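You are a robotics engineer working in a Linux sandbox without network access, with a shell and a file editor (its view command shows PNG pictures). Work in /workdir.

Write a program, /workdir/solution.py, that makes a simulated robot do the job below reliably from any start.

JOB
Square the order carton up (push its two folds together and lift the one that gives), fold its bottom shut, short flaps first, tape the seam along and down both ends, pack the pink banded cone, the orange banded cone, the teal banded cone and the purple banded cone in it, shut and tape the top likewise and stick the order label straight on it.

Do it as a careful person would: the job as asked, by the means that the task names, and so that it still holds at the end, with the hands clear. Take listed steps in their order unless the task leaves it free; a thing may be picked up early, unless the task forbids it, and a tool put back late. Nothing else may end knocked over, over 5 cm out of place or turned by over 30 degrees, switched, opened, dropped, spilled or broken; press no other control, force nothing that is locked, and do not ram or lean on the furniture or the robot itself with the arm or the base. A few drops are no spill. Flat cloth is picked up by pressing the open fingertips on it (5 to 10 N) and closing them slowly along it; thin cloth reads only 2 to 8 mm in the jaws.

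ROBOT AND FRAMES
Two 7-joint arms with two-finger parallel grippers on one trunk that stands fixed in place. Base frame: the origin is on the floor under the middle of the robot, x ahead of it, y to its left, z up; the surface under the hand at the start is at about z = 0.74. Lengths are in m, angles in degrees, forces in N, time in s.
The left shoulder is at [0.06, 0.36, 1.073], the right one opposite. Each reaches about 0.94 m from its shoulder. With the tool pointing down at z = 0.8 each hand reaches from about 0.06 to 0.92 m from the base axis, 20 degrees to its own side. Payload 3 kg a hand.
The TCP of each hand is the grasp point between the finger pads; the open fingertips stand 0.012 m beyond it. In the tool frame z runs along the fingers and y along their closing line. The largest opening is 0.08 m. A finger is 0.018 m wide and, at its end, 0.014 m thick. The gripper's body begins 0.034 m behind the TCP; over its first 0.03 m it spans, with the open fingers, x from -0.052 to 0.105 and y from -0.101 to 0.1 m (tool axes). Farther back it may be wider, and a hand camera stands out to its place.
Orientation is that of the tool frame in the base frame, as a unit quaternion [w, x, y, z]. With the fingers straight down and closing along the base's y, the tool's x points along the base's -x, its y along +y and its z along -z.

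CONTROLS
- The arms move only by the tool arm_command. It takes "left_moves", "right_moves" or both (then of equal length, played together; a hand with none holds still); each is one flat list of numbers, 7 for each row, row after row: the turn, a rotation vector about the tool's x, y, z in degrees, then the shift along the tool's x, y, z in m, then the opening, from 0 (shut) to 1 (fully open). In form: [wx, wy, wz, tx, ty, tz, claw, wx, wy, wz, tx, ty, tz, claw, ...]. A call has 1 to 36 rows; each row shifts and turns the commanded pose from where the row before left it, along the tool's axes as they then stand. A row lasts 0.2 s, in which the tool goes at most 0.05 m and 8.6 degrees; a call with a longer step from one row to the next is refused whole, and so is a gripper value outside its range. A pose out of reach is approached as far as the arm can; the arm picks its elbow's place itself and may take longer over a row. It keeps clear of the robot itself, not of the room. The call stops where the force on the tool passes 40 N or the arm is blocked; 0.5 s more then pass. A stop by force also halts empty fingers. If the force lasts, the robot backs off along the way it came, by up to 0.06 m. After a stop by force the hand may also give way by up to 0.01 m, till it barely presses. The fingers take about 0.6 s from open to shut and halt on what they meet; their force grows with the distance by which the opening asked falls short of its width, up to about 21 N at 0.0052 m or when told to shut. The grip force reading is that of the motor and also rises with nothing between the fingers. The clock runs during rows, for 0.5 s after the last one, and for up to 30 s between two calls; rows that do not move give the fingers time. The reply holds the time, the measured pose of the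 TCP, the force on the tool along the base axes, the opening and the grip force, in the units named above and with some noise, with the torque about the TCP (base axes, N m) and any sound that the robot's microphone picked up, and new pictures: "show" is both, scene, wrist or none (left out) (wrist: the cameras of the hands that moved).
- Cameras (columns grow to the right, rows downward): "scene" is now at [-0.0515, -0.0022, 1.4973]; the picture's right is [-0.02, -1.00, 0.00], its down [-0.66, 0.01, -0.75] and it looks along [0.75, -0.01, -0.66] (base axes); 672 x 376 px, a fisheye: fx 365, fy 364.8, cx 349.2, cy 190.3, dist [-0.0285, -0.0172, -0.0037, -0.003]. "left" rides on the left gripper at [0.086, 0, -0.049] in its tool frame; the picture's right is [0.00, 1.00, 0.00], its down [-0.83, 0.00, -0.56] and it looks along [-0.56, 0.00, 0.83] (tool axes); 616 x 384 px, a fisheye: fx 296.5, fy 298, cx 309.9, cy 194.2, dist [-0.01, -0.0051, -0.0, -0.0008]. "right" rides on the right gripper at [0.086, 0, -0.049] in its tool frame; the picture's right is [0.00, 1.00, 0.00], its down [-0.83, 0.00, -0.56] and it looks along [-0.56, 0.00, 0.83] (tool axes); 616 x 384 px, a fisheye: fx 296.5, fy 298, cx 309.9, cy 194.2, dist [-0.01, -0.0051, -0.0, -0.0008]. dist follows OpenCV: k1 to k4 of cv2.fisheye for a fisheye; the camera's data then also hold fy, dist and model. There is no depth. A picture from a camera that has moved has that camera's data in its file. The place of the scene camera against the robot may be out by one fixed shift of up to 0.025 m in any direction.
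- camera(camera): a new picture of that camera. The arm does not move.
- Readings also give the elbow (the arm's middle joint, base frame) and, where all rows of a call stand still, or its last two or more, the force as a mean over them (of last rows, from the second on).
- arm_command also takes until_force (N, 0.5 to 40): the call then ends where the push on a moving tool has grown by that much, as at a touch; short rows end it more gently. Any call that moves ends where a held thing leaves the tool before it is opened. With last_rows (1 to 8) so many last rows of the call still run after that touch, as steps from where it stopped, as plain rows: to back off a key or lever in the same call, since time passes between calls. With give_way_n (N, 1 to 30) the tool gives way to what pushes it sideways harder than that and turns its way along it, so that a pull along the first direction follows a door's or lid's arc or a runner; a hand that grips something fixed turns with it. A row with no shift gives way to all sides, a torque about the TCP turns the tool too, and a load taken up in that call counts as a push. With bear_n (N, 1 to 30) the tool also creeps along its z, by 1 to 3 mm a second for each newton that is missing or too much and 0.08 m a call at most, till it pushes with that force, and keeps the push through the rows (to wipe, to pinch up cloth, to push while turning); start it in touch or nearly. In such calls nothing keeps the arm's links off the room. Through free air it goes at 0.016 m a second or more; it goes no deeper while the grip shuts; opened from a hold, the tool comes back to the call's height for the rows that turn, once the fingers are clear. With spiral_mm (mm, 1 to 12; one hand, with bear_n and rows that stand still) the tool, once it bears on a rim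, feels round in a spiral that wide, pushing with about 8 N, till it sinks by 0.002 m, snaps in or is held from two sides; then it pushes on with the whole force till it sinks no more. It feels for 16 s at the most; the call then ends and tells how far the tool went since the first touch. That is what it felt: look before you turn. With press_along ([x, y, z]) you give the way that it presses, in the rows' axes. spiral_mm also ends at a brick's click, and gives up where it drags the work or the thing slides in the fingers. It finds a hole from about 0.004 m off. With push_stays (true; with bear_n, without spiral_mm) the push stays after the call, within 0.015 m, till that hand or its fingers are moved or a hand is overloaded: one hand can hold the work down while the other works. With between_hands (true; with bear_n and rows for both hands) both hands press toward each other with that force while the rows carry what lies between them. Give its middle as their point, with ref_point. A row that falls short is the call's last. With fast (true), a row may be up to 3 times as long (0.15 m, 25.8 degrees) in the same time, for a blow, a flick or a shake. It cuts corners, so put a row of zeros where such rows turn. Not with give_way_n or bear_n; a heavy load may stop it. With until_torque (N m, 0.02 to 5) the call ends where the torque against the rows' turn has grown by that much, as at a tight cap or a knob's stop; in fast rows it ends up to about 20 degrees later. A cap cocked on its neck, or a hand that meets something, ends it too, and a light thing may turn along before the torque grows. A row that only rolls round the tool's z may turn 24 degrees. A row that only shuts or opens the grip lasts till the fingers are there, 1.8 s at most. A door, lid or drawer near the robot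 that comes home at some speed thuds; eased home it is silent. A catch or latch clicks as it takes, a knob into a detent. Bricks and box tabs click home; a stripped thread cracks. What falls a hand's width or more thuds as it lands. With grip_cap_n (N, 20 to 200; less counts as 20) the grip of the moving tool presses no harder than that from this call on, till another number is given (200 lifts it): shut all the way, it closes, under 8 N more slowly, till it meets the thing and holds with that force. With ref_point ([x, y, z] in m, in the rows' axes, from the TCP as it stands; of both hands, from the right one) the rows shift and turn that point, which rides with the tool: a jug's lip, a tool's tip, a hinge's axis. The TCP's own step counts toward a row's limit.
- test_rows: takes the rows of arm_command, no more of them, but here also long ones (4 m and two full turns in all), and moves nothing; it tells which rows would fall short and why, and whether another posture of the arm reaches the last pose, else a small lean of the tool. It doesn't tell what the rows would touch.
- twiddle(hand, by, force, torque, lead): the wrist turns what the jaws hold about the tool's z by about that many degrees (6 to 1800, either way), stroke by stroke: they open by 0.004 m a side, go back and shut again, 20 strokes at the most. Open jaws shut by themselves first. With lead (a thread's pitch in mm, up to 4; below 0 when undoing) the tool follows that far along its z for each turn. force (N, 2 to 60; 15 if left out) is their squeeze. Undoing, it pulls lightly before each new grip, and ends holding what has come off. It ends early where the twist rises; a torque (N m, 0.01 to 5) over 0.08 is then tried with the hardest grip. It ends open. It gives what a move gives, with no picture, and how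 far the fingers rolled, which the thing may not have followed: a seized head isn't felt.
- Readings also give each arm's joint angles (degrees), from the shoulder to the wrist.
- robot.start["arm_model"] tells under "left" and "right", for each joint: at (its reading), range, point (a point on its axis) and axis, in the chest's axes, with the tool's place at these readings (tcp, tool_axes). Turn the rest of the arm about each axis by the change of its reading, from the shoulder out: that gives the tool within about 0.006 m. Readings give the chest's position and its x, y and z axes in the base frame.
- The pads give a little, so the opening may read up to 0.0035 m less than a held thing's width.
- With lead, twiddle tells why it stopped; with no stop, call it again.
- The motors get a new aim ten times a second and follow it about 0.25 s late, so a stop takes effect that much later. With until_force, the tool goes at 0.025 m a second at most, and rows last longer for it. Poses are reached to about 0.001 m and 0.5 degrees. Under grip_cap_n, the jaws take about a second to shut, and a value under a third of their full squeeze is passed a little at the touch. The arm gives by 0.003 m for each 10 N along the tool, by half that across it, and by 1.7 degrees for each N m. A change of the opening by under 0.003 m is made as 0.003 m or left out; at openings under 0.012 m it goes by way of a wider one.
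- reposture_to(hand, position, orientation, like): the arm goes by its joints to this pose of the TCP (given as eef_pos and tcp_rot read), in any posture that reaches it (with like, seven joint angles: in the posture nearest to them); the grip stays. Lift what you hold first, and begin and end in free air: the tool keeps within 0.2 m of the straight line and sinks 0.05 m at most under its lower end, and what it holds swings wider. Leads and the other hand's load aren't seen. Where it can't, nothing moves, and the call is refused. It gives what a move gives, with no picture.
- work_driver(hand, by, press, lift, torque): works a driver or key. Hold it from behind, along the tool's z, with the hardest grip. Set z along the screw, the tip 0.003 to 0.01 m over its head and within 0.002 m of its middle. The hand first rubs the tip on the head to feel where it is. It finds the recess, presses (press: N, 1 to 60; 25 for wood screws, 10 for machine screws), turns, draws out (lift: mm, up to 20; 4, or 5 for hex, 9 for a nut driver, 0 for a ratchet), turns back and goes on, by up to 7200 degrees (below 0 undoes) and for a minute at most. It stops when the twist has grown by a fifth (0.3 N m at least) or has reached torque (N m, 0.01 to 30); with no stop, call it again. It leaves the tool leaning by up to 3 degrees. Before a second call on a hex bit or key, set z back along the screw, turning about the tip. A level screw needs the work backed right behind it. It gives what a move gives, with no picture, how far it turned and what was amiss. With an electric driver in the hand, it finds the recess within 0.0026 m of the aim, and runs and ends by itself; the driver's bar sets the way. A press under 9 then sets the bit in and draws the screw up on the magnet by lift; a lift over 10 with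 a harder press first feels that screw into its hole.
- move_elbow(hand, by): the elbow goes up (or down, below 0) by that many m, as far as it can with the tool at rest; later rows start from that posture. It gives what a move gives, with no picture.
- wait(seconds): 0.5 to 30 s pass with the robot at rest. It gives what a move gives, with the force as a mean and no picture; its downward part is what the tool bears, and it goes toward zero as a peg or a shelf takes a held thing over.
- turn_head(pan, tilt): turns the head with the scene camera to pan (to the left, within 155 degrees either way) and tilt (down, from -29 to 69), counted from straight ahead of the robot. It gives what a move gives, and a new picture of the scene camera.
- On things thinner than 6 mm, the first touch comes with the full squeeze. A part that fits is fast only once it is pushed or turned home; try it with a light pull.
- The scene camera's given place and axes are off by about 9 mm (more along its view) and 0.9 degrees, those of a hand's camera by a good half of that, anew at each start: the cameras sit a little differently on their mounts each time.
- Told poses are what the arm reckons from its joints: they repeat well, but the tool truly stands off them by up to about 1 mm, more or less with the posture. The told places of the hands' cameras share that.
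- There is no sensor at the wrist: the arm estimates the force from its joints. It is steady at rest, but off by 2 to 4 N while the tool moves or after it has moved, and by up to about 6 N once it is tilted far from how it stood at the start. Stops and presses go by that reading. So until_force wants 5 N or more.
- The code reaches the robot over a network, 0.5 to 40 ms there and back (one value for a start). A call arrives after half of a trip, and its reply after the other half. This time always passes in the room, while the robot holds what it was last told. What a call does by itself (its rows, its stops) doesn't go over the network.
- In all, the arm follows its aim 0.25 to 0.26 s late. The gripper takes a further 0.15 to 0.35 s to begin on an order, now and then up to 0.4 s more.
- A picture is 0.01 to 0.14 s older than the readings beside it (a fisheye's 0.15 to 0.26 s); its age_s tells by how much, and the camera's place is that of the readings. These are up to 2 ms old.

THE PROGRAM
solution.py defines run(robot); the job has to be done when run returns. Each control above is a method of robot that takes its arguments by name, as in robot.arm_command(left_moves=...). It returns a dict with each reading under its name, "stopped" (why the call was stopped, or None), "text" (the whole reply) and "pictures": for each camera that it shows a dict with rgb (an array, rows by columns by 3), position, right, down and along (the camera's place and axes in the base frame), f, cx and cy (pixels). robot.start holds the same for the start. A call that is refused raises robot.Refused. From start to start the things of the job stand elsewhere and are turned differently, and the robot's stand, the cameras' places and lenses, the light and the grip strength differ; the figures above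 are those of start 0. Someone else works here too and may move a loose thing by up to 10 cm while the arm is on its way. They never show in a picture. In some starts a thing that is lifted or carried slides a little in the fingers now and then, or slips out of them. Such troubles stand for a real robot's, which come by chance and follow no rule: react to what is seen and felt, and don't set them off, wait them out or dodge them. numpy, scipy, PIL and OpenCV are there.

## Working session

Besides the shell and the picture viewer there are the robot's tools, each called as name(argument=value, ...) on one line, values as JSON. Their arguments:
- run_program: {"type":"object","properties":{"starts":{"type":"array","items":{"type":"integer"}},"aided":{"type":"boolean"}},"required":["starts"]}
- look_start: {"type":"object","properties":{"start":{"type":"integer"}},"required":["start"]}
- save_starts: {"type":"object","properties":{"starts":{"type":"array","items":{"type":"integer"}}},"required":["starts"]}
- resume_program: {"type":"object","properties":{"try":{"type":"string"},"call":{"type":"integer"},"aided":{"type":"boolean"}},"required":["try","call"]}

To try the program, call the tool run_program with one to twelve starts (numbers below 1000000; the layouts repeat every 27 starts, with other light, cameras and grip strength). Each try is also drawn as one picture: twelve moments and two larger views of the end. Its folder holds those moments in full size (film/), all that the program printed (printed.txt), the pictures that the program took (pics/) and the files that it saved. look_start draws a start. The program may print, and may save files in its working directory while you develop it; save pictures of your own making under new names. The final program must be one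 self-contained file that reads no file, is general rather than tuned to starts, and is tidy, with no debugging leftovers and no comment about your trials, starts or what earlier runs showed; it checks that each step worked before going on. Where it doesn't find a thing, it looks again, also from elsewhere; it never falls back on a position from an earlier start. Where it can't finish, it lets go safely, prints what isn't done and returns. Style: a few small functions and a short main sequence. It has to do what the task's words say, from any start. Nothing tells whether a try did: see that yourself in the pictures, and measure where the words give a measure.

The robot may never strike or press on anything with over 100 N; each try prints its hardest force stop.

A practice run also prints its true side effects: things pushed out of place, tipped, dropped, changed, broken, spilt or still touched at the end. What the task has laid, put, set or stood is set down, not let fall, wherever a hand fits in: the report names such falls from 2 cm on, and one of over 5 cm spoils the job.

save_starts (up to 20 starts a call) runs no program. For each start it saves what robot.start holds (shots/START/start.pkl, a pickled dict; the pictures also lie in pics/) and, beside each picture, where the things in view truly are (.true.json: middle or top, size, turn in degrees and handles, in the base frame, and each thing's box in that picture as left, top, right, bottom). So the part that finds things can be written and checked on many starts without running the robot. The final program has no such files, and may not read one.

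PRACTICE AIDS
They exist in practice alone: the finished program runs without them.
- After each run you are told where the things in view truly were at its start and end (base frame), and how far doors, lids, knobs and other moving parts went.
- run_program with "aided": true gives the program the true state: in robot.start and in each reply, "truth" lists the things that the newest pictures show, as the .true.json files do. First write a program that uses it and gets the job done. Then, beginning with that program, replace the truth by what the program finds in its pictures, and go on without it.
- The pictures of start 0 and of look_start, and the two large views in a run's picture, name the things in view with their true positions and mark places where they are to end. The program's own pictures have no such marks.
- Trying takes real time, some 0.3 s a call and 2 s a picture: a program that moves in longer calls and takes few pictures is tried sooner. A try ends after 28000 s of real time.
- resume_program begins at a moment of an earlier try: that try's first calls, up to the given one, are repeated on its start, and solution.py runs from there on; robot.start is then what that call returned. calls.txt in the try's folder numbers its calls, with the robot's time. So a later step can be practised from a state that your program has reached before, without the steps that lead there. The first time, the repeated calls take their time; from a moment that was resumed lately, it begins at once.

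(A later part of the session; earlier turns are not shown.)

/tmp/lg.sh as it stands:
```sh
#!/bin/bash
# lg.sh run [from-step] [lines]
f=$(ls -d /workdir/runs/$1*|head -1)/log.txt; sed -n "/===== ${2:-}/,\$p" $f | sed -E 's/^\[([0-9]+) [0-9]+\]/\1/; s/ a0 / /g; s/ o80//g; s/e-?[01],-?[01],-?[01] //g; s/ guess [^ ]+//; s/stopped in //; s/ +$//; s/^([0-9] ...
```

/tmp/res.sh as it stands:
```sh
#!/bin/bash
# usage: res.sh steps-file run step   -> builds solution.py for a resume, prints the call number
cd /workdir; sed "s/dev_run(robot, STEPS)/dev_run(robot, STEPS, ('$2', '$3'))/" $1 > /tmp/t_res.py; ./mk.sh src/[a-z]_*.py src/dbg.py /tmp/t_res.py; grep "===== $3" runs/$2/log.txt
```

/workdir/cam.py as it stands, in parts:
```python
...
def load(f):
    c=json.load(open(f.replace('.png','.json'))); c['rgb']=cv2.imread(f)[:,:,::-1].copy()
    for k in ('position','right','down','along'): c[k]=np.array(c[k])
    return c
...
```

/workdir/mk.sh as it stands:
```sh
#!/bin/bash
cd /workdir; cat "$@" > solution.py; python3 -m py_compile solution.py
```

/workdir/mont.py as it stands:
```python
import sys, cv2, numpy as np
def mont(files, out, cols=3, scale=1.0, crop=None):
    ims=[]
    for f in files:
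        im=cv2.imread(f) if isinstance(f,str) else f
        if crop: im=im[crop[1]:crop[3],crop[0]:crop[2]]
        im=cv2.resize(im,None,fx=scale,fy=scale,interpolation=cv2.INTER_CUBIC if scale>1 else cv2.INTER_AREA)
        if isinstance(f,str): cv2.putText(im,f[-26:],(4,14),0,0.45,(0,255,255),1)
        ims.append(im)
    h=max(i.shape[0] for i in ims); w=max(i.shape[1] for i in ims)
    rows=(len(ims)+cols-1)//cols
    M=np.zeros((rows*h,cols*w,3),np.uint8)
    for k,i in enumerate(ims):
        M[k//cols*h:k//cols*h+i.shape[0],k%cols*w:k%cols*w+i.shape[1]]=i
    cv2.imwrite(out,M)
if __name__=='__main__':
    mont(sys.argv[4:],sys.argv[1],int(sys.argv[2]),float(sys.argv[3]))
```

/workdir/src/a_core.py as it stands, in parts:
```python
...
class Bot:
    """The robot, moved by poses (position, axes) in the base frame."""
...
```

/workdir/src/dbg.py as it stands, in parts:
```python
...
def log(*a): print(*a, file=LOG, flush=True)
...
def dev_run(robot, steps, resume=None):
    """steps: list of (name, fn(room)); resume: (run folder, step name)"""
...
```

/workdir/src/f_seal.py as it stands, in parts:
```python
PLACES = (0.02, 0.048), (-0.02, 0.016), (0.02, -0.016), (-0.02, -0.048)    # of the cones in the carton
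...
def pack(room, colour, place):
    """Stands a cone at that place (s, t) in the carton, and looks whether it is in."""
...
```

```bash
cd /workdir; /tmp/lg.sh 084_start153 pack 70; ls runs/084_start153/ | grep -i pack
```

```text
===== pack after call 392
396 pick_cone/approach | r 484,-569,880 F-2,1,-2 o68
  fit pick_cone/approach [57] pink 482,-569,0.0 c0.80 s0.68
399 pick_cone/lift_cone | r 482,-568,826 F-2,0,-2 o68
400 pick_cone/lift_cone | r 482,-569,826 F-2,1,-1 o33
401 pick_cone/lift_cone | r 483,-569,941 F-3,-2,-4 o33
402 put_cone | r 406,-28,1043 F-2,-2,-5 o33
403 put_cone | r 407,-28,879 F-3,-2,-3 o33
404 put_cone | r 407,-28,833 F-1,-3,-1 o33
405 put_cone | r 407,-28,832 F-1,-2,-2 o45
406 put_cone | r 406,-29,1041 F-2,0,-3 o45
  MOVED pack/overhead pink banded cone [ 484. -568.  787.    0.    0.] [349. -41. 767.   0.  96.]
412 pack/overhead | r 399,-84,1110 F-3,-3,-2 o45
418 pick_cone/approach | r 633,-470,880 F-2,-2,-1 o68
  fit pick_cone/approach [60] orange 633,-470,0.0 c0.65 s0.66
421 pick_cone/lift_cone | r 633,-469,826 F0,-1,-1 o68
422 pick_cone/lift_cone | r 632,-469,827 F-4,-2,0 o33
423 pick_cone/lift_cone | r 633,-469,940 F-2,-2,-3 o33
424 put_cone | r 388,-61,1043 F-4,-2,-3 o33
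425 put_cone | r 388,-61,878 F-1,-1,-4 o33
426 put_cone | r 389,-62,870 e0,0,37 F-2,-2,-4 o33 !q18,7,22,144,4,35,-55 STOP row 1 (right hand): the force on the tool changed by as muc
427 put_cone | r 389,-62,870 F-2,-1,-4 o45
428 put_cone | r 388,-62,1080 F-1,-2,-3 o45
  MOVED pack/overhead orange banded cone [ 635. -470.  787.   -0.    0.] [ 394. -105.  762.   -0.   95.]
434 pack/overhead | r 399,-86,1110 F-2,2,-3 o45
440 pick_cone/approach | r 413,-470,880 F-1,0,-2 o68
  fit pick_cone/approach [63] teal 412,-470,0.0 c0.83 s0.72
443 pick_cone/lift_cone | r 412,-469,826 F-2,0,-3 o68
444 pick_cone/lift_cone | r 412,-469,826 F0,0,-2 o32
445 pick_cone/lift_cone | r 412,-470,941 F-1,-1,-4 o32
446 put_cone | r 409,-92,1044 F0,-2,-4 o32
447 put_cone | r 409,-92,879 F-2,-2,-2 o32
448 put_cone | r 409,-92,863 e0,0,31 F1,-1,-4 o32 !q7,7,31,147,-32,32,-26 STOP row 2 (right hand): the force on the tool changed by as muc
449 put_cone | r 409,-92,863 F-2,-2,-3 o44
450 put_cone | r 408,-92,1073 F-2,-3,-3 o44
  MOVED pack/overhead teal banded cone [ 414. -469.  787.   -0.    0.] [440. -89. 795.  -0.   0.]
456 pack/overhead | r 399,-85,1110 F-2,0,-4 o44
462 pick_cone/approach | r 524,-470,880 F-4,-3,-3 o68
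  fit pick_cone/approach [66] purple 523,-471,0.0 c0.77 s0.73
465 pick_cone/lift_cone | r 523,-470,826 F-2,-1,-1 o68
466 pick_cone/lift_cone | r 523,-470,826 F-2,-2,-2 o32
467 pick_cone/lift_cone | r 522,-470,941 F-2,0,-4 o32
468 put_cone | r 392,-126,1044 F-3,-2,-2 o32
469 put_cone | r 391,-125,880 F-2,-2,-2 o31
470 put_cone | r 392,-125,869 e1,0,37 F-2,-1,-1 o31 !q19,7,20,142,-19,51,-40 STOP row 1 (right hand): the force on the tool changed by as muc
471 put_cone | r 392,-124,869 F-2,-2,0 o44
472 put_cone | r 391,-125,1078 F-1,-2,-3 o44
  MOVED pack/overhead purple banded cone [ 524. -470.  787.    0.    0.] [ 383. -132.  825.    0.    9.]
478 pack/overhead | r 398,-85,1110 a1 F-1,0,-2 o44
===== top after call 480
  fit flap_angle/look [69, 70] card 398,-78,2.5 a-49 c0.88 s0.60 true 398,-78,2.9 btf=-49 bw=90 ftf=-49 ltf=-24 lw=90 rtf=-25 rw=90
  fit flap_angle/look [71, 72] card 399,-78,2.6 a-25 c0.85 s0.57 true 398,-78,2.9 btf=-49 bw=90 ftf=-49 ltf=-24 lw=90 rtf=-25 rw=90
501 fold_short | l 603,-86,908 F1,0,1 | r 196,-70,908 F-2,-2,-3 o79
502 fold_short | l 513,-90,864 e1,-2,-106 a2 F0,0,5 !q32,34,14,103,-4,50,-61 | r 291,-65,872 e4,1,-98 a4 F1,0,0 !q15,-8,40,164,-7,17,-10 STOP row 13 (right hand): the for
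  fit flap_angle/look [73, 74] card 396,-79,2.9 a48 c0.99 s0.58 true 399,-78,2.9 btf=-49 bw=90 ftf=-49 ltf=42 lw=90 rtf=51 rw=90
515 fold_short | l 526,-88,914 F0,0,2 | r 266,-69,914 F-2,-1,-2 o79
516 fold_short | l 510,-90,862 e2,-1,-108 a2 F-1,-2,5 !q31,34,14,103,-5,49,-60 | r 286,-67,871 e3,2,-99 a4 F-5,-1,0 o79 !q16,-8,39,165,-8,17,-9 STOP row 10 (right hand): 
AGAIN the short flaps would not stay folded
  fit flap_angle/look [75, 76] card 397,-78,2.4 a50 c0.97 s0.57 true 400,-78,2.9 btf=-49 bw=90 ftf=-49 ltf=45 lw=90 rtf=54 rw=90
529 fold_short | l 525,-88,912 F0,0,2 | r 268,-66,912 F-3,-2,-3 o79
530 fold_short | l 510,-90,862 e1,-1,-108 a2 F2,0,4 !q31,34,15,103,-6,49,-60 | r 287,-65,871 e3,1,-99 a4 F0,0,0 !q16,-8,38,164,-8,17,-9 STOP row 10 (right hand): the forc
AGAIN the short flaps would not stay folded
  fit flap_angle/look [77, 78] card 398,-78,2.3 a53 c0.99 s0.57 true 401,-78,2.9 btf=-49 bw=90 ftf=-49 ltf=46 lw=90 rtf=55 rw=90
543 fold_short | l 524,-89,911 F0,1,2 | r 271,-67,911 F-1,-1,-2 o79
544 fold_short | l 512,-90,861 e1,-1,-109 a2 F-1,-1,9 !q30,34,15,102,-6,50,-60 | r 288,-66,871 e2,0,-99 a5 F-3,-2,1 o79 !q16,-8,38,165,-11,17,-7 STOP row 10 (right hand):
1353, in seal
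    fold_short(room, top)
    ~~~~~~~~~~^^^^^^^^^^^
  File "solution.py", line 1188, in fold_short
    for attempt in attempts("the short flaps would not stay folded", 4):
p058_pack.overhead_right.pkl
p059_pack.overhead_right.pkl
p061_pack.overhead_right.pkl
p062_pack.overhead_right.pkl
p064_pack.overhead_right.pkl
p065_pack.overhead_right.pkl
p067_pack.overhead_right.pkl
p068_pack.overhead_right.pkl
st_pack.pkl
```

```bash
cd /workdir; cat /tmp/lib.py | head -30; python3 - <<'E'
import pickle,numpy as np,glob
from PIL import Image
fs=[glob.glob('runs/084_start153/p%03d_*'%n)[0] for n in (57,58,59,61)]
ims=[]
for f in fs:
    d=pickle.load(open(f,'rb')); ims.append(np.asarray(d['data']['rgb']))
    if '058' in f:
        for n,t in d['truth'].items(): print(n,{k:(np.round(v,3).tolist() if not isinstance(v,str) else v) for k,v in t.items() if k in('centre','now','tilt','size','pivot')})
Image.fromarray(np.vstack([np.hstack(ims[:2]),np.hstack(ims[2:])])).save('v/a.png')
E
for r in runs/08[0-4]*; do echo $r; grep -A60 "===== pack" $r/log.txt | grep -E "MOVED pack" | sed 's/.*overhead//' ; done
```

```text
import pickle, glob, sys, time, os
os.chdir('/workdir'); sys.path.append('/workdir')
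for f in sorted(glob.glob('/workdir/src/[a-z]_*.py')): exec(compile(open(f).read(), f, 'exec'))
np.set_printoptions(precision=4, suppress=True, linewidth=200)
from mont import mont

def loadp(f, b=None):
    d = pickle.load(open(f, 'rb')); h = d['hand']; p = Picture(d['data'], d['mount'] if b is None else b.mount[h], d.get('white', 0) if b is None else b.white[h]); p.truth = d['truth']; p.hand = h; return p
class Fake:
    def __init__(s): s.mount = {h: np.zeros(6) for h in SIDE}; s.white = {}
def bgr(a): return np.ascontiguousarray(np.clip(np.nan_to_num(a), 0, 255).astype(np.uint8)[..., ::-1])
def draw(p, items, k=1):
    im = cv2.resize(bgr(p.data['rgb']), None, fx=k, fy=k, interpolation=cv2.INTER_CUBIC)
    for shape, spot in items:
        for l in shape.lines: cv2.polylines(im, [np.int32(((p.pixels(spot.place(l)) + .5) * k - .5) * 16)], False, (0, 255, 0), 1, cv2.LINE_AA, 4)
    return im
order carton {'centre': [0.395, -0.001, 0.802], 'size': [0.21, 0.121, 0.004], 'tilt': 90}
pink banded cone {'centre': [0.349, -0.041, 0.767], 'size': [0.046, 0.044, 0.095], 'tilt': 96}
order carton inside {'size': [0.198, 0.138]}
orange banded cone {'centre': [0.635, -0.47, 0.787], 'size': [0.046, 0.044, 0.095], 'tilt': 0}
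teal banded cone {'centre': [0.414, -0.469, 0.787], 'size': [0.046, 0.044, 0.095], 'tilt': 0}
purple banded cone {'centre': [0.524, -0.47, 0.787], 'size': [0.046, 0.044, 0.095], 'tilt': 0}
order label {'centre': [0.599, -0.057, 0.815], 'size': [0.076, 0.114, 0.0], 'tilt': 0}
order carton back top flap {'centre': [0.404, -0.183, 0.888], 'pivot': [0.402, -0.154, 0.863], 'now': -49.0}
order carton left top flap {'centre': [0.277, -0.083, 0.894], 'pivot': [0.292, -0.083, 0.859], 'now': -23.8}
order carton right top flap {'centre': [0.522, -0.071, 0.894], 'pivot': [0.505, -0.072, 0.859], 'now': -25.3}
order carton front top flap {'centre': [0.394, 0.028, 0.888], 'pivot': [0.395, -0.001, 0.863], 'now': -48.8}
order carton back wall {'centre': [0.402, -0.154, 0.802], 'pivot': [0.507, -0.147, 0.802], 'now': 89.9}
order carton left wall {'centre': [0.292, -0.083, 0.802], 'pivot': [0.297, -0.157, 0.802], 'now': 90.1}
order carton right wall {'centre': [0.506, -0.072, 0.802], 'pivot': [0.5, 0.003, 0.802], 'now': 90.1}
order carton back bottom flap {'centre': [0.4, -0.116, 0.742], 'pivot': [0.402, -0.154, 0.742], 'now': 90.5}
order carton left bottom flap {'centre': [0.33, -0.081, 0.747], 'pivot': [0.292, -0.083, 0.746], 'now': 91.5}
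runs/080_start119
runs/081_start119
runs/082_start115
 pink banded cone [ 784. -470.  787.    0.    0.] [592. 139. 793.   0.   8.]
runs/082_start118
runs/082_start119
 pink banded cone [ 625. -469.  787.    0.    0.] [506.  27. 793.   0.   8.]
 orange banded cone [ 445. -548.  787.   -0.    0.] [483.  -9. 793.  -0.   7.]
 teal banded cone [ 555. -569.  787.    0.    0.] [516. -37. 793.   0.   8.]
 purple banded cone [ 515. -469.  787.   -0.    0.] [494. -72. 793.  -0.   7.]
runs/082_start120
runs/082_start126
runs/082_start131
runs/083_start142
 pink banded cone [ 784. -469.  787.    0.    0.] [589.  80. 793.   0.   8.]
 orange banded cone [ 713. -549.  787.   -0.    0.] [569.  41. 793.  -0.   7.]
 teal banded cone [ 600. -561.  787.   -0.    0.] [602.  16. 793.  -0.   9.]
 purple banded cone [ 542. -469.  787.   -0.    0.] [582. -20. 793.  -0.   7.]
runs/083_start145
runs/083_start147
 pink banded cone [ 556. -573.  787.    0.    0.] [429. -11. 793.   0.   8.]
 orange banded cone [ 517. -471.  787.   -0.    0.] [403. -46. 793.  -0.   7.]
 teal banded cone [ 408. -471.  787.   -0.    0.] [434. -75. 793.  -0.   8.]
 purple banded cone [ 627. -472.  787.   -0.    0.] [ 409. -110.  793.   -0.    7.]
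runs/083_start150
runs/083_start153
runs/083_start158
runs/084_start145
runs/084_start150
runs/084_start153
 pink banded cone [ 484. -568.  787.    0.    0.] [349. -41. 767.   0.  96.]
 orange banded cone [ 635. -470.  787.   -0.    0.] [ 394. -105.  762.   -0.   95.]
 teal banded cone [ 414. -469.  787.   -0.    0.] [440. -89. 795.  -0.   0.]
 purple banded cone [ 524. -470.  787.    0.    0.] [ 383. -132.  825.    0.    9.]
runs/084_start158
 pink banded cone [ 623. -469.  787.   -0.    0.] [423.   0. 793.  -0.   8.]
 orange banded cone [ 404. -469.  787.    0.    0.] [398. -35. 793.   0.   7.]
 teal banded cone [ 554. -569.  787.    0.    0.] [429. -64. 793.   0.   8.]
 purple banded cone [ 516. -468.  787.   -0.    0.] [405. -98. 793.  -0.   7.]
runs/084_start175
 pink banded cone [ 522. -469.  787.   -0.    0.] [419. -33. 793.  -0.   7.]
 orange banded cone [ 633. -469.  787.    0.    0.] [392. -66. 793.   0.   8.]
 teal banded cone [ 482. -570.  787.   -0.    0.] [421. -98. 793.  -0.   7.]
 purple banded cone [ 413. -469.  787.   -0.    0.] [ 393. -129.  793.   -0.    8.]
```

View /workdir/v/a.png

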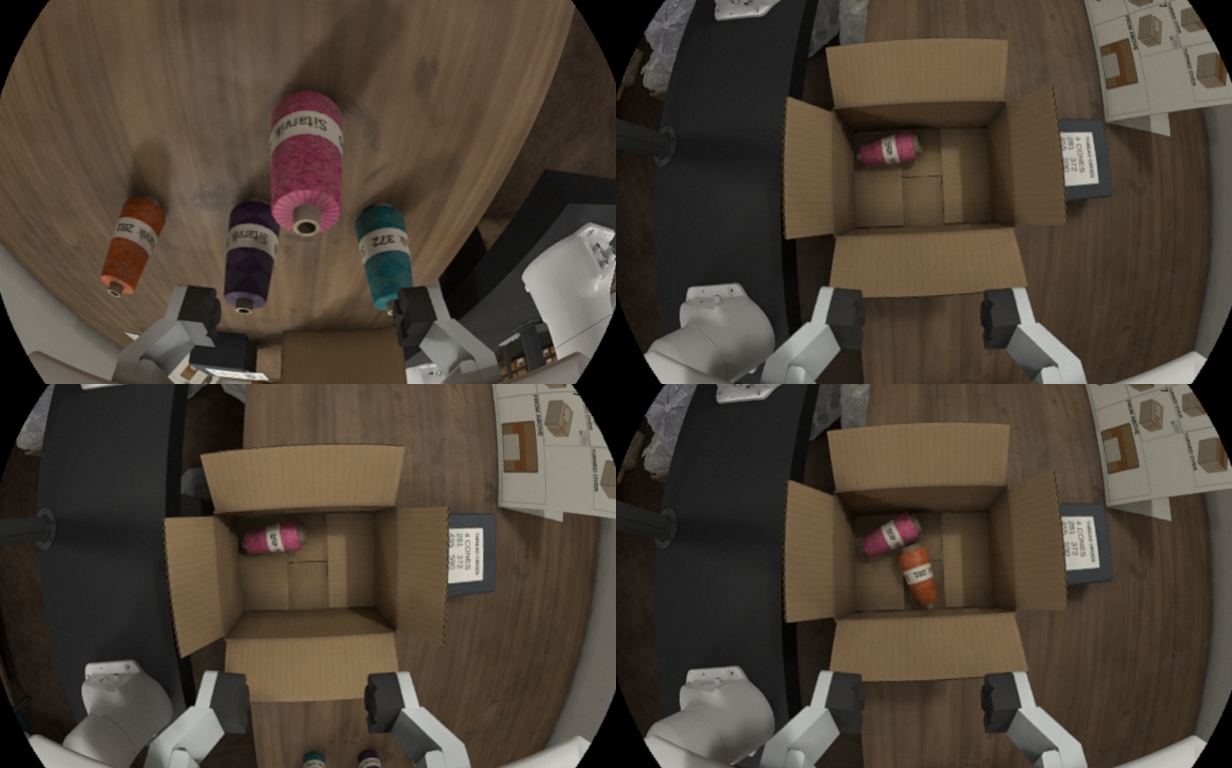

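```bash
cd /workdir; python3 - <<'E'
import pickle,numpy as np,glob
from PIL import Image
ims=[]
for n in (58,61,64,67):
    f=glob.glob('runs/084_start153/p%03d_*'%n)[0]
    d=pickle.load(open(f,'rb')); ims.append(np.asarray(Image.fromarray(np.asarray(d['data']['rgb'])[90:230,220:410]).resize((570,420),Image.BICUBIC)))
    if n==58: print(d['truth']['pink banded cone'])
Image.fromarray(np.vstack([np.hstack(ims[:2]),np.hstack(ims[2:])])).save('v/a.png')
E
ls runs/084_start153 | grep -v "^[pf][0-9]"; sed -n 399,408p runs/084_start153/calls.txt | cut -c1-200; cat runs/084_start153/printed.txt | head
```

```text
{'name': 'pink banded cone', 'centre': [0.349, -0.041, 0.767], 'size': [0.046, 0.044, 0.095], 'yaw': 95.0, 'tilt': 96, 'foot_top_z': [0.731, 0.804]}
calls.txt
film
film.png
log.txt
pics
printed.txt
solution.py
st_bench.pkl
st_bottom.pkl
st_find.pkl
st_flip.pkl
st_open.pkl
st_pack.pkl
st_short.pkl
st_splay.pkl
st_square.pkl
st_stand.pkl
st_top.pkl
tape047.pkl
tape049.pkl
tape050.pkl
399 704.3 s arm_command
400 706.4 s arm_command
401 707.5 s arm_command
402 711.3 s arm_command
403 712.6 s arm_command
404 715.0 s arm_command
405 715.9 s arm_command
406 717.4 s arm_command
407 720.3 s arm_command
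408 725.4 s reposture_to
FAILED top Failed('the short flaps would not stay folded')
```

View /workdir/v/a.png

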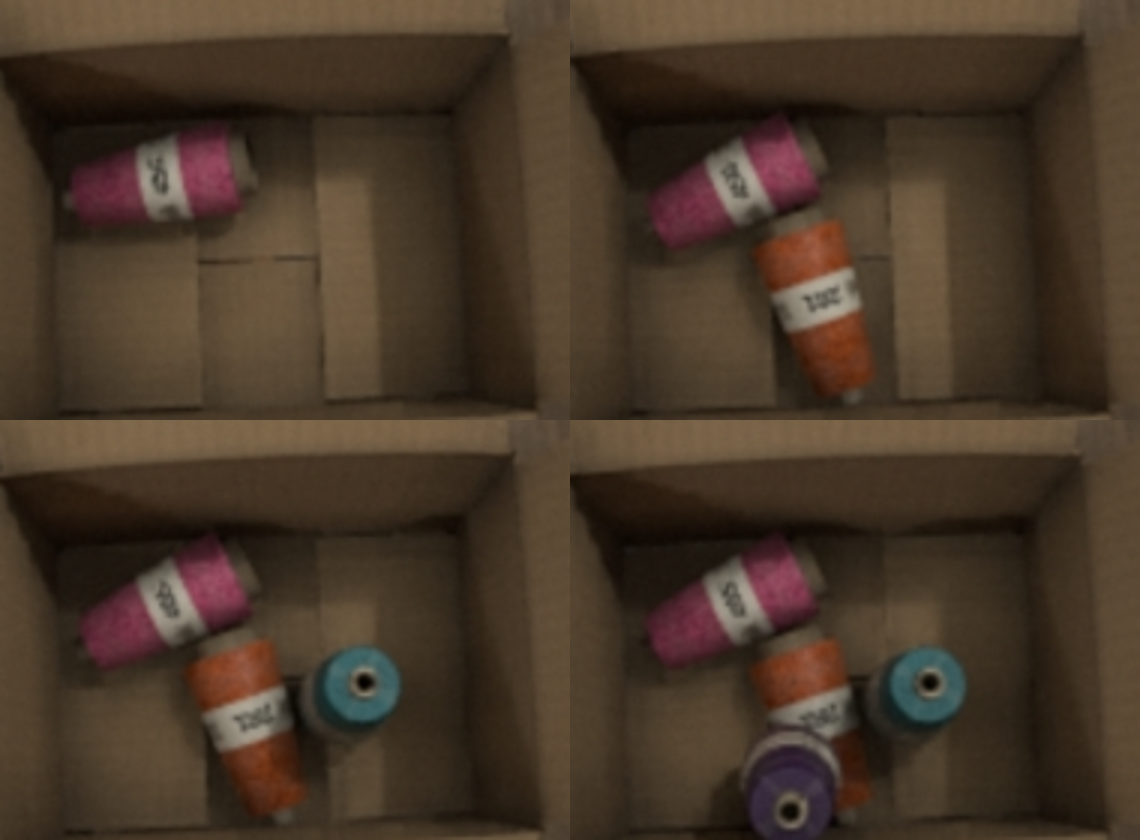

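```bash
cd /workdir; cat > /tmp/t5.py <<'E'
_c = Bot.call
def call2(self, control, **a):
    if control == 'arm_command': a['show'] = 'wrist'
    r = _c(self, control, **a)
    for t in self.reply.get('truth') or []:
        if isinstance(t, dict) and t['name'].startswith('pink'): log('     pink', t['centre'], t.get('tilt'), t.get('yaw'), t.get('foot_top_z'))
    return r
Bot.call = call2
KEYS = ['pack']
STEPS = [('pack', lambda room: pack(room, 'pink', PLACES[0]))]
def run(robot): dev_run(robot, STEPS)
E
/tmp/res.sh /tmp/t5.py 084_start153 pack
```

```text
===== pack after call 392
```

resume_program(try="084_start153", call=392, aided=true)

```text
start 153: the program ran to its end; ended at 729 s after 22 calls; force stops 0; side effects: none; picture: runs/085_start153/film.png
truly, at the start (base frame, m): pink banded cone middle [0.455, -0.083, 0.787], turned 139.0 degrees; order carton inside top [0.402, 0.271, 0.818], turned -93.0 degrees; orange banded cone middle [0.583, -0.242, 0.787], turned -137.0 degrees; teal banded cone middle [0.364, -0.031, 0.787], turned -119.0 degrees; purple banded cone middle [0.369, -0.171, 0.787], turned 125.0 degrees; order label middle [0.599, -0.057, 0.815], turned -85.0 degrees; label feeder middle [0.625, -0.055, 0.777], turned -85.0 degrees; leaflet middle [0.84, 0.234, 0.873], turned -93.0 degrees; order carton left top flap middle [0.554, 0.293, 0.748], turned to 0.0 degrees (shut 90.0, open 0.0); order carton front top flap middle [0.556, 0.262, 0.742], turned to 0.0 degrees (shut 90.0, open 0.0); order carton left wall middle [0.459, 0.298, 0.748], turned to 2.0 degrees (shut 90.0, open 0.0); order carton back top flap middle [0.547, 0.113, 0.751], turned to 0.0 degrees (shut 90.0, open 0.0); red tape gun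 middle [0.479, 0.473, 0.769], turned 3.0 degrees; order carton right top flap middle [0.541, 0.083, 0.744], turned to -0.0 degrees (shut 90.0, open 0.0); order carton back wall middle [0.448, 0.119, 0.751], turned to 178.0 degrees (shut 90.0, open 0.0); order carton right wall middle [0.446, 0.088, 0.744], turned to 2.0 degrees (shut 90.0, open 0.0)
truly, at the end (base frame, m): order carton middle [0.395, -0.001, 0.802], turned 3.0 degrees; pink banded cone middle [0.349, -0.039, 0.768], turned 91.0 degrees; order carton inside top [0.399, -0.077, 0.748], turned 3.0 degrees; orange banded cone middle [0.635, -0.47, 0.787], turned -137.0 degrees; teal banded cone middle [0.414, -0.469, 0.787], turned -118.0 degrees; purple banded cone middle [0.524, -0.47, 0.787], turned 125.0 degrees; order label middle [0.599, -0.057, 0.815], turned -85.0 degrees; order carton back top flap middle [0.403, -0.183, 0.888], turned to -49.0 degrees (shut 90.0, open 0.0); order carton left top flap middle [0.277, -0.083, 0.894], turned to -23.8 degrees (shut 90.0, open 0.0); order carton front top flap middle [0.394, 0.028, 0.888], turned to -48.8 degrees (shut 90.0, open 0.0); order carton right top flap middle [0.522, -0.071, 0.894], turned to -25.3 degrees (shut 90.0, open 0.0); order carton back wall middle [0.402, -0.154, 0.802], turned to 89.9 degrees (shut 90.0, open 0.0); order carton left wall middle [0.292, -0.083, 0.802], turned to 90.1 degrees (shut 90.0, open 0.0); order carton right wall middle [0.505, -0.072, 0.802], turned to 90.1 degrees (shut 90.0, open 0.0); order carton back bottom flap middle [0.4, -0.116, 0.742], turned to 90.5 degrees (shut 90.0, open 0.0); order carton right bottom flap middle [0.467, -0.074, 0.747], turned to 92.3 degrees (shut 90.0, open 0.0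)
truly, parts that move: order carton left top flap turns from 90 (shut) to 0 (open) degrees: 0 at the start, -23.8 to 0 on the way, -23.8 at the end; order carton front top flap turns from 90 (shut) to 0 (open) degrees: 0 at the start, -49 to 2.9 on the way, -48.8 at the end; order carton left wall turns from 90 (shut) to 0 (open) degrees: 2 at the start, 2 to 135 on the way, 90.1 at the end; order carton back top flap turns from 90 (shut) to 0 (open) degrees: 0 at the start, -49.1 to 1 on the way, -49 at the end; order carton right top flap turns from 90 (shut) to 0 (open) degrees: -0 at the start, -25.3 to 1.2 on the way, -25.3 at the end; order carton back wall turns from 90 (shut) to 0 (open) degrees: 178 at the start, 45 to 178 on the way, 89.9 at the end; order carton right wall turns from 90 (shut) to 0 (open) degrees: 2 at the start, 2 to 135 on the way, 90.1 at the end; order carton left bottom flap turns from 90 (shut) to 0 (open) degrees: 0 at the start, 0 to 101.5 on the way, 91.7 at the end
```

```bash
cd /workdir; /tmp/lg.sh 085 pack 40; ls runs/085_start153/pics | tail -12
```

```text
===== pack after call 392
     pink [0.484, -0.568, 0.787] 0 139.0 [0.74, 0.835]
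     pink [0.484, -0.568, 0.787] 0 139.0 [0.74, 0.835]
     pink [0.484, -0.568, 0.787] 0 139.0 [0.74, 0.835]
     pink [0.484, -0.568, 0.787] 0 139.0 [0.74, 0.835]
396 pick_cone/approach | r 484,-570,880 F-2,1,-2 o68
     pink [0.484, -0.568, 0.787] 0 139.0 [0.74, 0.835]
  fit pick_cone/approach [57] pink 482,-569,0.0 c0.78 s0.68
     pink [0.484, -0.568, 0.787] 0 139.0 [0.74, 0.835]
399 pick_cone/lift_cone | r 483,-569,826 F-3,-1,-1 o68
     pink [0.483, -0.568, 0.788] 1 139.0 [0.74, 0.836]
400 pick_cone/lift_cone | r 482,-568,826 F-2,-1,-1 o33
     pink [0.483, -0.569, 0.903] 1 139.0 [0.855, 0.951]
401 pick_cone/lift_cone | r 483,-570,941 F-1,2,-3 o33
     pink [0.411, -0.028, 1.005] 7 136.0 [0.954, 1.056]
402 put_cone | r 406,-28,1043 F-3,0,-3 o33
     pink [0.412, -0.028, 0.84] 7 136.0 [0.789, 0.891]
403 put_cone | r 407,-29,878 F-1,-1,-5 o33
     pink [0.412, -0.027, 0.796] 7 136.0 [0.744, 0.847]
404 put_cone | r 407,-28,834 e0,1,2 F-2,-1,0 o33 STOP row 2 (right hand): the force on the tool changed by as muc
     pink [0.408, -0.027, 0.795] 12 134.0 [0.742, 0.848]
405 put_cone | r 406,-28,834 F-3,0,-3 o45
     pink [0.349, -0.039, 0.768] 97 91.0 [0.731, 0.804]
406 put_cone | r 407,-28,1044 F-2,-1,-2 o45
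     pink [0.349, -0.039, 0.768] 97 91.0 [0.731, 0.804]
     pink [0.349, -0.039, 0.768] 97 91.0 [0.731, 0.804]
     pink [0.349, -0.039, 0.768] 97 91.0 [0.731, 0.804]
     pink [0.349, -0.039, 0.768] 97 91.0 [0.731, 0.804]
  MOVED pack/overhead pink banded cone [ 484. -568.  787.    0.    0.] [349. -39. 768.   0.  97.]
     pink [0.349, -0.039, 0.768] 97 91.0 [0.731, 0.804]
412 pack/overhead | r 399,-85,1110 F-2,-1,-3 o45
     pink [0.349, -0.039, 0.768] 97 91.0 [0.731, 0.804]
460_left.json
460_left.png
460_right.json
460_right.png
462_right.json
462_right.png
464_right.json
464_right.png
465_right.json
465_right.png
467_right.json
467_right.png
```

```bash
cd /workdir; for r in runs/08[2-4]*; do echo -n "$r: "; sed -n '/===== short/,/===== flip/p' $r/log.txt | grep -E "^  fit flap_angle" | sed -E 's/.* a(-?[0-9]+) c.*(lbf=[0-9]+).*(rbf=[0-9]+).*/a\1 \2 \3;/' | grep -v fit | tr '\n' ' '; echo -n " TOP "; sed -n '/===== top/,/===== label/p' $r/log.txt | grep -E "^  fit flap_angle" | sed -E 's/.* a(-?[0-9]+) c.*(ltf=-?[0-9]+).*(rtf=-?[0-9]+).*/a\1 \2 \3;/' | grep -v fit | tr '\n' ' ' | cut -c1-120;  echo; done | cut -c1-330
```

```text
runs/082_start115: a99 lbf=101 rbf=102; a-3 lbf=88 rbf=89; a88 lbf=88 rbf=89; a88 lbf=90 rbf=90;  TOP a-49 ltf=-23 rtf=-25; a-23 ltf=-23 rtf=-25; a87 ltf=85 rtf=88; a88 ltf=90 rtf=90; 

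runs/082_start118:  TOP 
runs/082_start119: a99 lbf=101 rbf=102; a-2 lbf=89 rbf=90; a86 lbf=89 rbf=90; a90 lbf=90 rbf=90;  TOP a-49 ltf=-24 rtf=-25; a-25 ltf=-24 rtf=-25; a88 ltf=87 rtf=88; a87 ltf=90 rtf=90; 

runs/082_start120: a99 lbf=101 rbf=102; a-4 lbf=90 rbf=91; a4 lbf=90 rbf=91; a6 lbf=106 rbf=106; a6 lbf=110 rbf=110; a104 lbf=108 rbf=108; a89 lbf=101 rbf=104;  TOP 
runs/082_start126:  TOP 
runs/082_start131:  TOP 
runs/083_start142: a101 lbf=101 rbf=102; a-3 lbf=92 rbf=93; a90 lbf=92 rbf=93; a89 lbf=90 rbf=90;  TOP a-49 ltf=-24 rtf=-25; a-26 ltf=-24 rtf=-25; a88 ltf=87 rtf=86; a89 ltf=90 rtf=90; 

runs/083_start145: a100 lbf=100 rbf=101;  TOP 
runs/083_start147: a98 lbf=101 rbf=102; a-1 lbf=88 rbf=88; a91 lbf=88 rbf=88; a90 lbf=90 rbf=90;  TOP a-48 ltf=-23 rtf=-26; a-26 ltf=-23 rtf=-26; a90 ltf=87 rtf=87; a88 ltf=91 rtf=90; 

runs/083_start150:  TOP 
runs/083_start153: a99 lbf=101 rbf=102; a-1 lbf=92 rbf=92; a90 lbf=92 rbf=92; a90 lbf=95 rbf=97;  TOP 
runs/083_start158: a100 lbf=102 rbf=103; a-2 lbf=89 rbf=89; a91 lbf=89 rbf=89; a89 lbf=91 rbf=90;  TOP 
runs/084_start145: a99 lbf=100 rbf=100; a-3 lbf=89 rbf=89; a92 lbf=89 rbf=89; a90 lbf=90 rbf=90;  TOP 
runs/084_start150: a94 lbf=98 rbf=98; a-0 lbf=92 rbf=90; a92 lbf=92 rbf=90; a92 lbf=90 rbf=90;  TOP 
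runs/084_start153: a100 lbf=102 rbf=102; a0 lbf=93 rbf=93; a93 lbf=93 rbf=93; a90 lbf=98 rbf=98;  TOP a-49 ltf=-24 rtf=-25; a-25 ltf=-24 rtf=-25; a48 ltf=42 rtf=51; a50 ltf=45 rtf=54; a53 ltf=46 rtf=55; 

runs/084_start158: a100 lbf=101 rbf=102; a-2 lbf=93 rbf=94; a92 lbf=93 rbf=94; a89 lbf=90 rbf=90;  TOP a-49 ltf=-23 rtf=-26; a-25 ltf=-23 rtf=-26; a88 ltf=87 rtf=87; a87 ltf=91 rtf=91; 

runs/084_start175: a100 lbf=101 rbf=102; a-3 lbf=89 rbf=88; a89 lbf=89 rbf=88; a89 lbf=90 rbf=90;  TOP a-50 ltf=-24 rtf=-25; a-26 ltf=-24 rtf=-25; a87 ltf=86 rtf=87; a88 ltf=92 rtf=93; 
```

```bash
cd /workdir; /tmp/lg.sh 084_start153 short 26 | cut -c1-200;  /tmp/lg.sh 084_start158 short 24 | cut -c1-200; grep -h "rbf" runs/084_start153/log.txt | sed -E 's/ guess [^ ]+//' | cut -c1-170
```

```text
===== short after call 198
  fit flap_angle/look [30, 31] card 488,121,33.7 c0.82 s0.44 true 488,120,32.7 bw=89 lw=91 rw=91
211 fold_short | l 643,205,999 F0,1,1 | r 332,36,1000 F-2,-2,-3
212 fold_short | l 591,169,1044 F1,0,1 | r 385,72,1044 F1,-1,-4
  fit flap_angle/look [32, 33] card 486,124,28.2 a100 c0.89 s0.42 true 489,120,30.7 bw=93 lbf=102 lw=87 rbf=102 rw=87
  fit bring/look [34, 35] card 489,123,30.7 a-0 c0.95 s0.42 true 489,120,30.7 bw=93 lbf=102 lw=87 rbf=102 rw=87
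  plan begin_bottom/bring 410,-84,4.7 cost 0.66 here 7.64
232 bring/carry | r 528,56,994 F-2,-2,0 o56
233 bring/carry | r 529,56,994 F-2,-2,0 o3
234 bring/carry | r 416,-160,1014 F-4,-2,-3 o3
235 bring/carry | r 417,-161,994 F-1,-1,-4 o3
236 bring/carry | r 417,-161,994 F-1,-1,-3 o40
  fit bring/look [36, 37] card 408,-85,3.4 a-0 c0.93 s0.42 true 408,-86,5.1 bw=93 lbf=93 lw=87 rbf=93 rw=87
  plan begin_bottom/bring 409,-87,4.0 cost 0.19 here 0.21
===== bottom after call 244
  fit flap_angle/look [38, 39] card 408,-85,3.9 c0.96 s0.42 true 408,-86,5.1 bw=93 lbf=93 lw=87 rbf=93 rw=87
  fit flap_angle/look [40, 41] card 408,-80,1.8 a93 c0.99 s0.43 true 408,-86,5.1 bw=93 lbf=93 lw=87 rbf=93 rw=87
265 fold_long | l 404,28,1001 F0,-1,2 | r 412,-188,1001 F-1,0,-2
266 fold_long | l 406,-32,952 e0,-1,4 F0,-1,12 | r 410,-129,952 e1,1,4 F-1,-1,8
267 fold_long | l 407,-31,954 e0,-1,8 F-3,0,21 | r 409,-125,958 e0,1,3 F-4,-2,4
268 fold_long | r 456,-85,957 F-2,-2,2
269 fold_long | r 457,-84,953 e1,0,10 F-5,-3,23
270 fold_long | l 404,77,1074 F0,0,2
  fit flap_angle/look [42, 43] card 416,-77,1.3 a90 c1.00 s0.48 true 417,-77,1.7 bbf=91 bw=90 fbf=91 lbf=98 lw=90 rbf=98 rw=90
284 take_gun/approach | l 530,460,990 F0,1,1 o64
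  fit take_gun/approach [44] red 624,430,2.6 c1.00 s0.69
===== short after call 179
  fit flap_angle/look [23, 24] card 520,62,35.1 a-2 c0.95 s0.44 true 519,64,35.3 bbf=-6 bw=90 lw=90 rw=90
192 fold_short | l 675,150,999 F1,0,-1 | r 365,-27,999 F0,-1,2
193 fold_short | l 621,114,1044 F-1,-1,0 | r 418,11,1044 F1,-1,2
  fit flap_angle/look [25, 26] card 517,65,29.9 a100 c0.96 s0.43 true 518,65,31.9 bbf=-7 bw=93 lbf=101 lw=87 rbf=102 rw=87
  fit bring/look [27, 28] card 521,63,31.5 a-4 c0.98 s0.39 true 518,65,31.9 bbf=-7 bw=93 lbf=101 lw=87 rbf=102 rw=87
  plan begin_bottom/bring 414,-96,3.3 cost 0.58 here 4.77
213 bring/carry | r 561,-3,994 F-1,0,1 o56
214 bring/carry | r 561,-3,994 F-1,0,1 o3
215 bring/carry | r 419,-173,1015 F1,2,-1 o3
216 bring/carry | r 419,-173,994 F0,-1,3 o3 STOP row 1 (right hand): the force on the tool changed by as muc
217 bring/carry | r 419,-173,994 F0,-1,2 o40
  fit bring/look [29, 30] card 415,-102,2.9 a-2 c1.00 s0.41 true 414,-99,3.4 bbf=-5 bw=93 ftf=2 lbf=93 lw=87 rbf=94 rw=87
  plan begin_bottom/bring 414,-101,2.9 cost 0.15 here 0.15
===== bottom after call 225
  fit flap_angle/look [31, 32] card 414,-102,3.0 a-2 c1.00 s0.41 true 414,-99,3.4 bbf=-5 bw=93 ftf=2 lbf=93 lw=87 rbf=94 rw=87
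  fit flap_angle/look [33, 34] card 414,-105,0.9 a92 c1.00 s0.43 true 414,-99,3.4 bbf=-5 bw=93 ftf=2 lbf=93 lw=87 rbf=94 rw=87
246 fold_long | l 412,6,1000 F2,-2,1 | r 416,-217,999 F-1,1,1
247 fold_long | l 414,-56,952 e1,-1,4 F2,-3,9 | r 415,-154,952 e1,1,4 F-2,1,12
248 fold_long | l 414,-56,954 e1,-1,8 F0,-2,18 | r 415,-149,958 e0,1,2 F0,0,5
249 fold_long | r 461,-110,957 a1 F-2,-2,2
250 fold_long | r 461,-110,953 e0,0,10 F-7,-1,26
251 fold_long | l 412,53,1074 F0,-1,0
  fit flap_angle/look [35, 36] card 418,-103,1.0 a89 c1.00 s0.43 true 419,-101,1.1 bbf=90 bw=88 fbf=90 lbf=90 lw=92 rbf=90 rw=92
  fit flap_angle/look [32, 33] card 486,124,28.2 a100 c0.89 s0.42 true 489,120,30.7 bw=93 lbf=102 lw=87 rbf=102 rw=87
  fit bring/look [34, 35] card 489,123,30.7 a-0 c0.95 s0.42 true 489,120,30.7 bw=93 lbf=102 lw=87 rbf=102 rw=87
  fit bring/look [36, 37] card 408,-85,3.4 a-0 c0.93 s0.42 true 408,-86,5.1 bw=93 lbf=93 lw=87 rbf=93 rw=87
  fit flap_angle/look [38, 39] card 408,-85,3.9 a0 c0.96 s0.42 true 408,-86,5.1 bw=93 lbf=93 lw=87 rbf=93 rw=87
  fit flap_angle/look [40, 41] card 408,-80,1.8 a93 c0.99 s0.43 true 408,-86,5.1 bw=93 lbf=93 lw=87 rbf=93 rw=87
  fit flap_angle/look [42, 43] card 416,-77,1.3 a90 c1.00 s0.48 true 417,-77,1.7 bbf=91 bw=90 fbf=91 lbf=98 lw=90 rbf=98 rw=90
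  fit seal/look [47, 48] card 416,-79,1.9 a90 c0.96 s0.48 true 418,-79,1.7 bbf=91 bw=90 fbf=91 lbf=97 lw=90 rbf=96 rw=90
  fit bring/look [51, 52] card 416,-79,1.7 a-2 c0.92 s0.48 true 418,-79,1.7 bbf=91 bw=90 fbf=91 lbf=97 lw=90 rbf=96 rw=90
```

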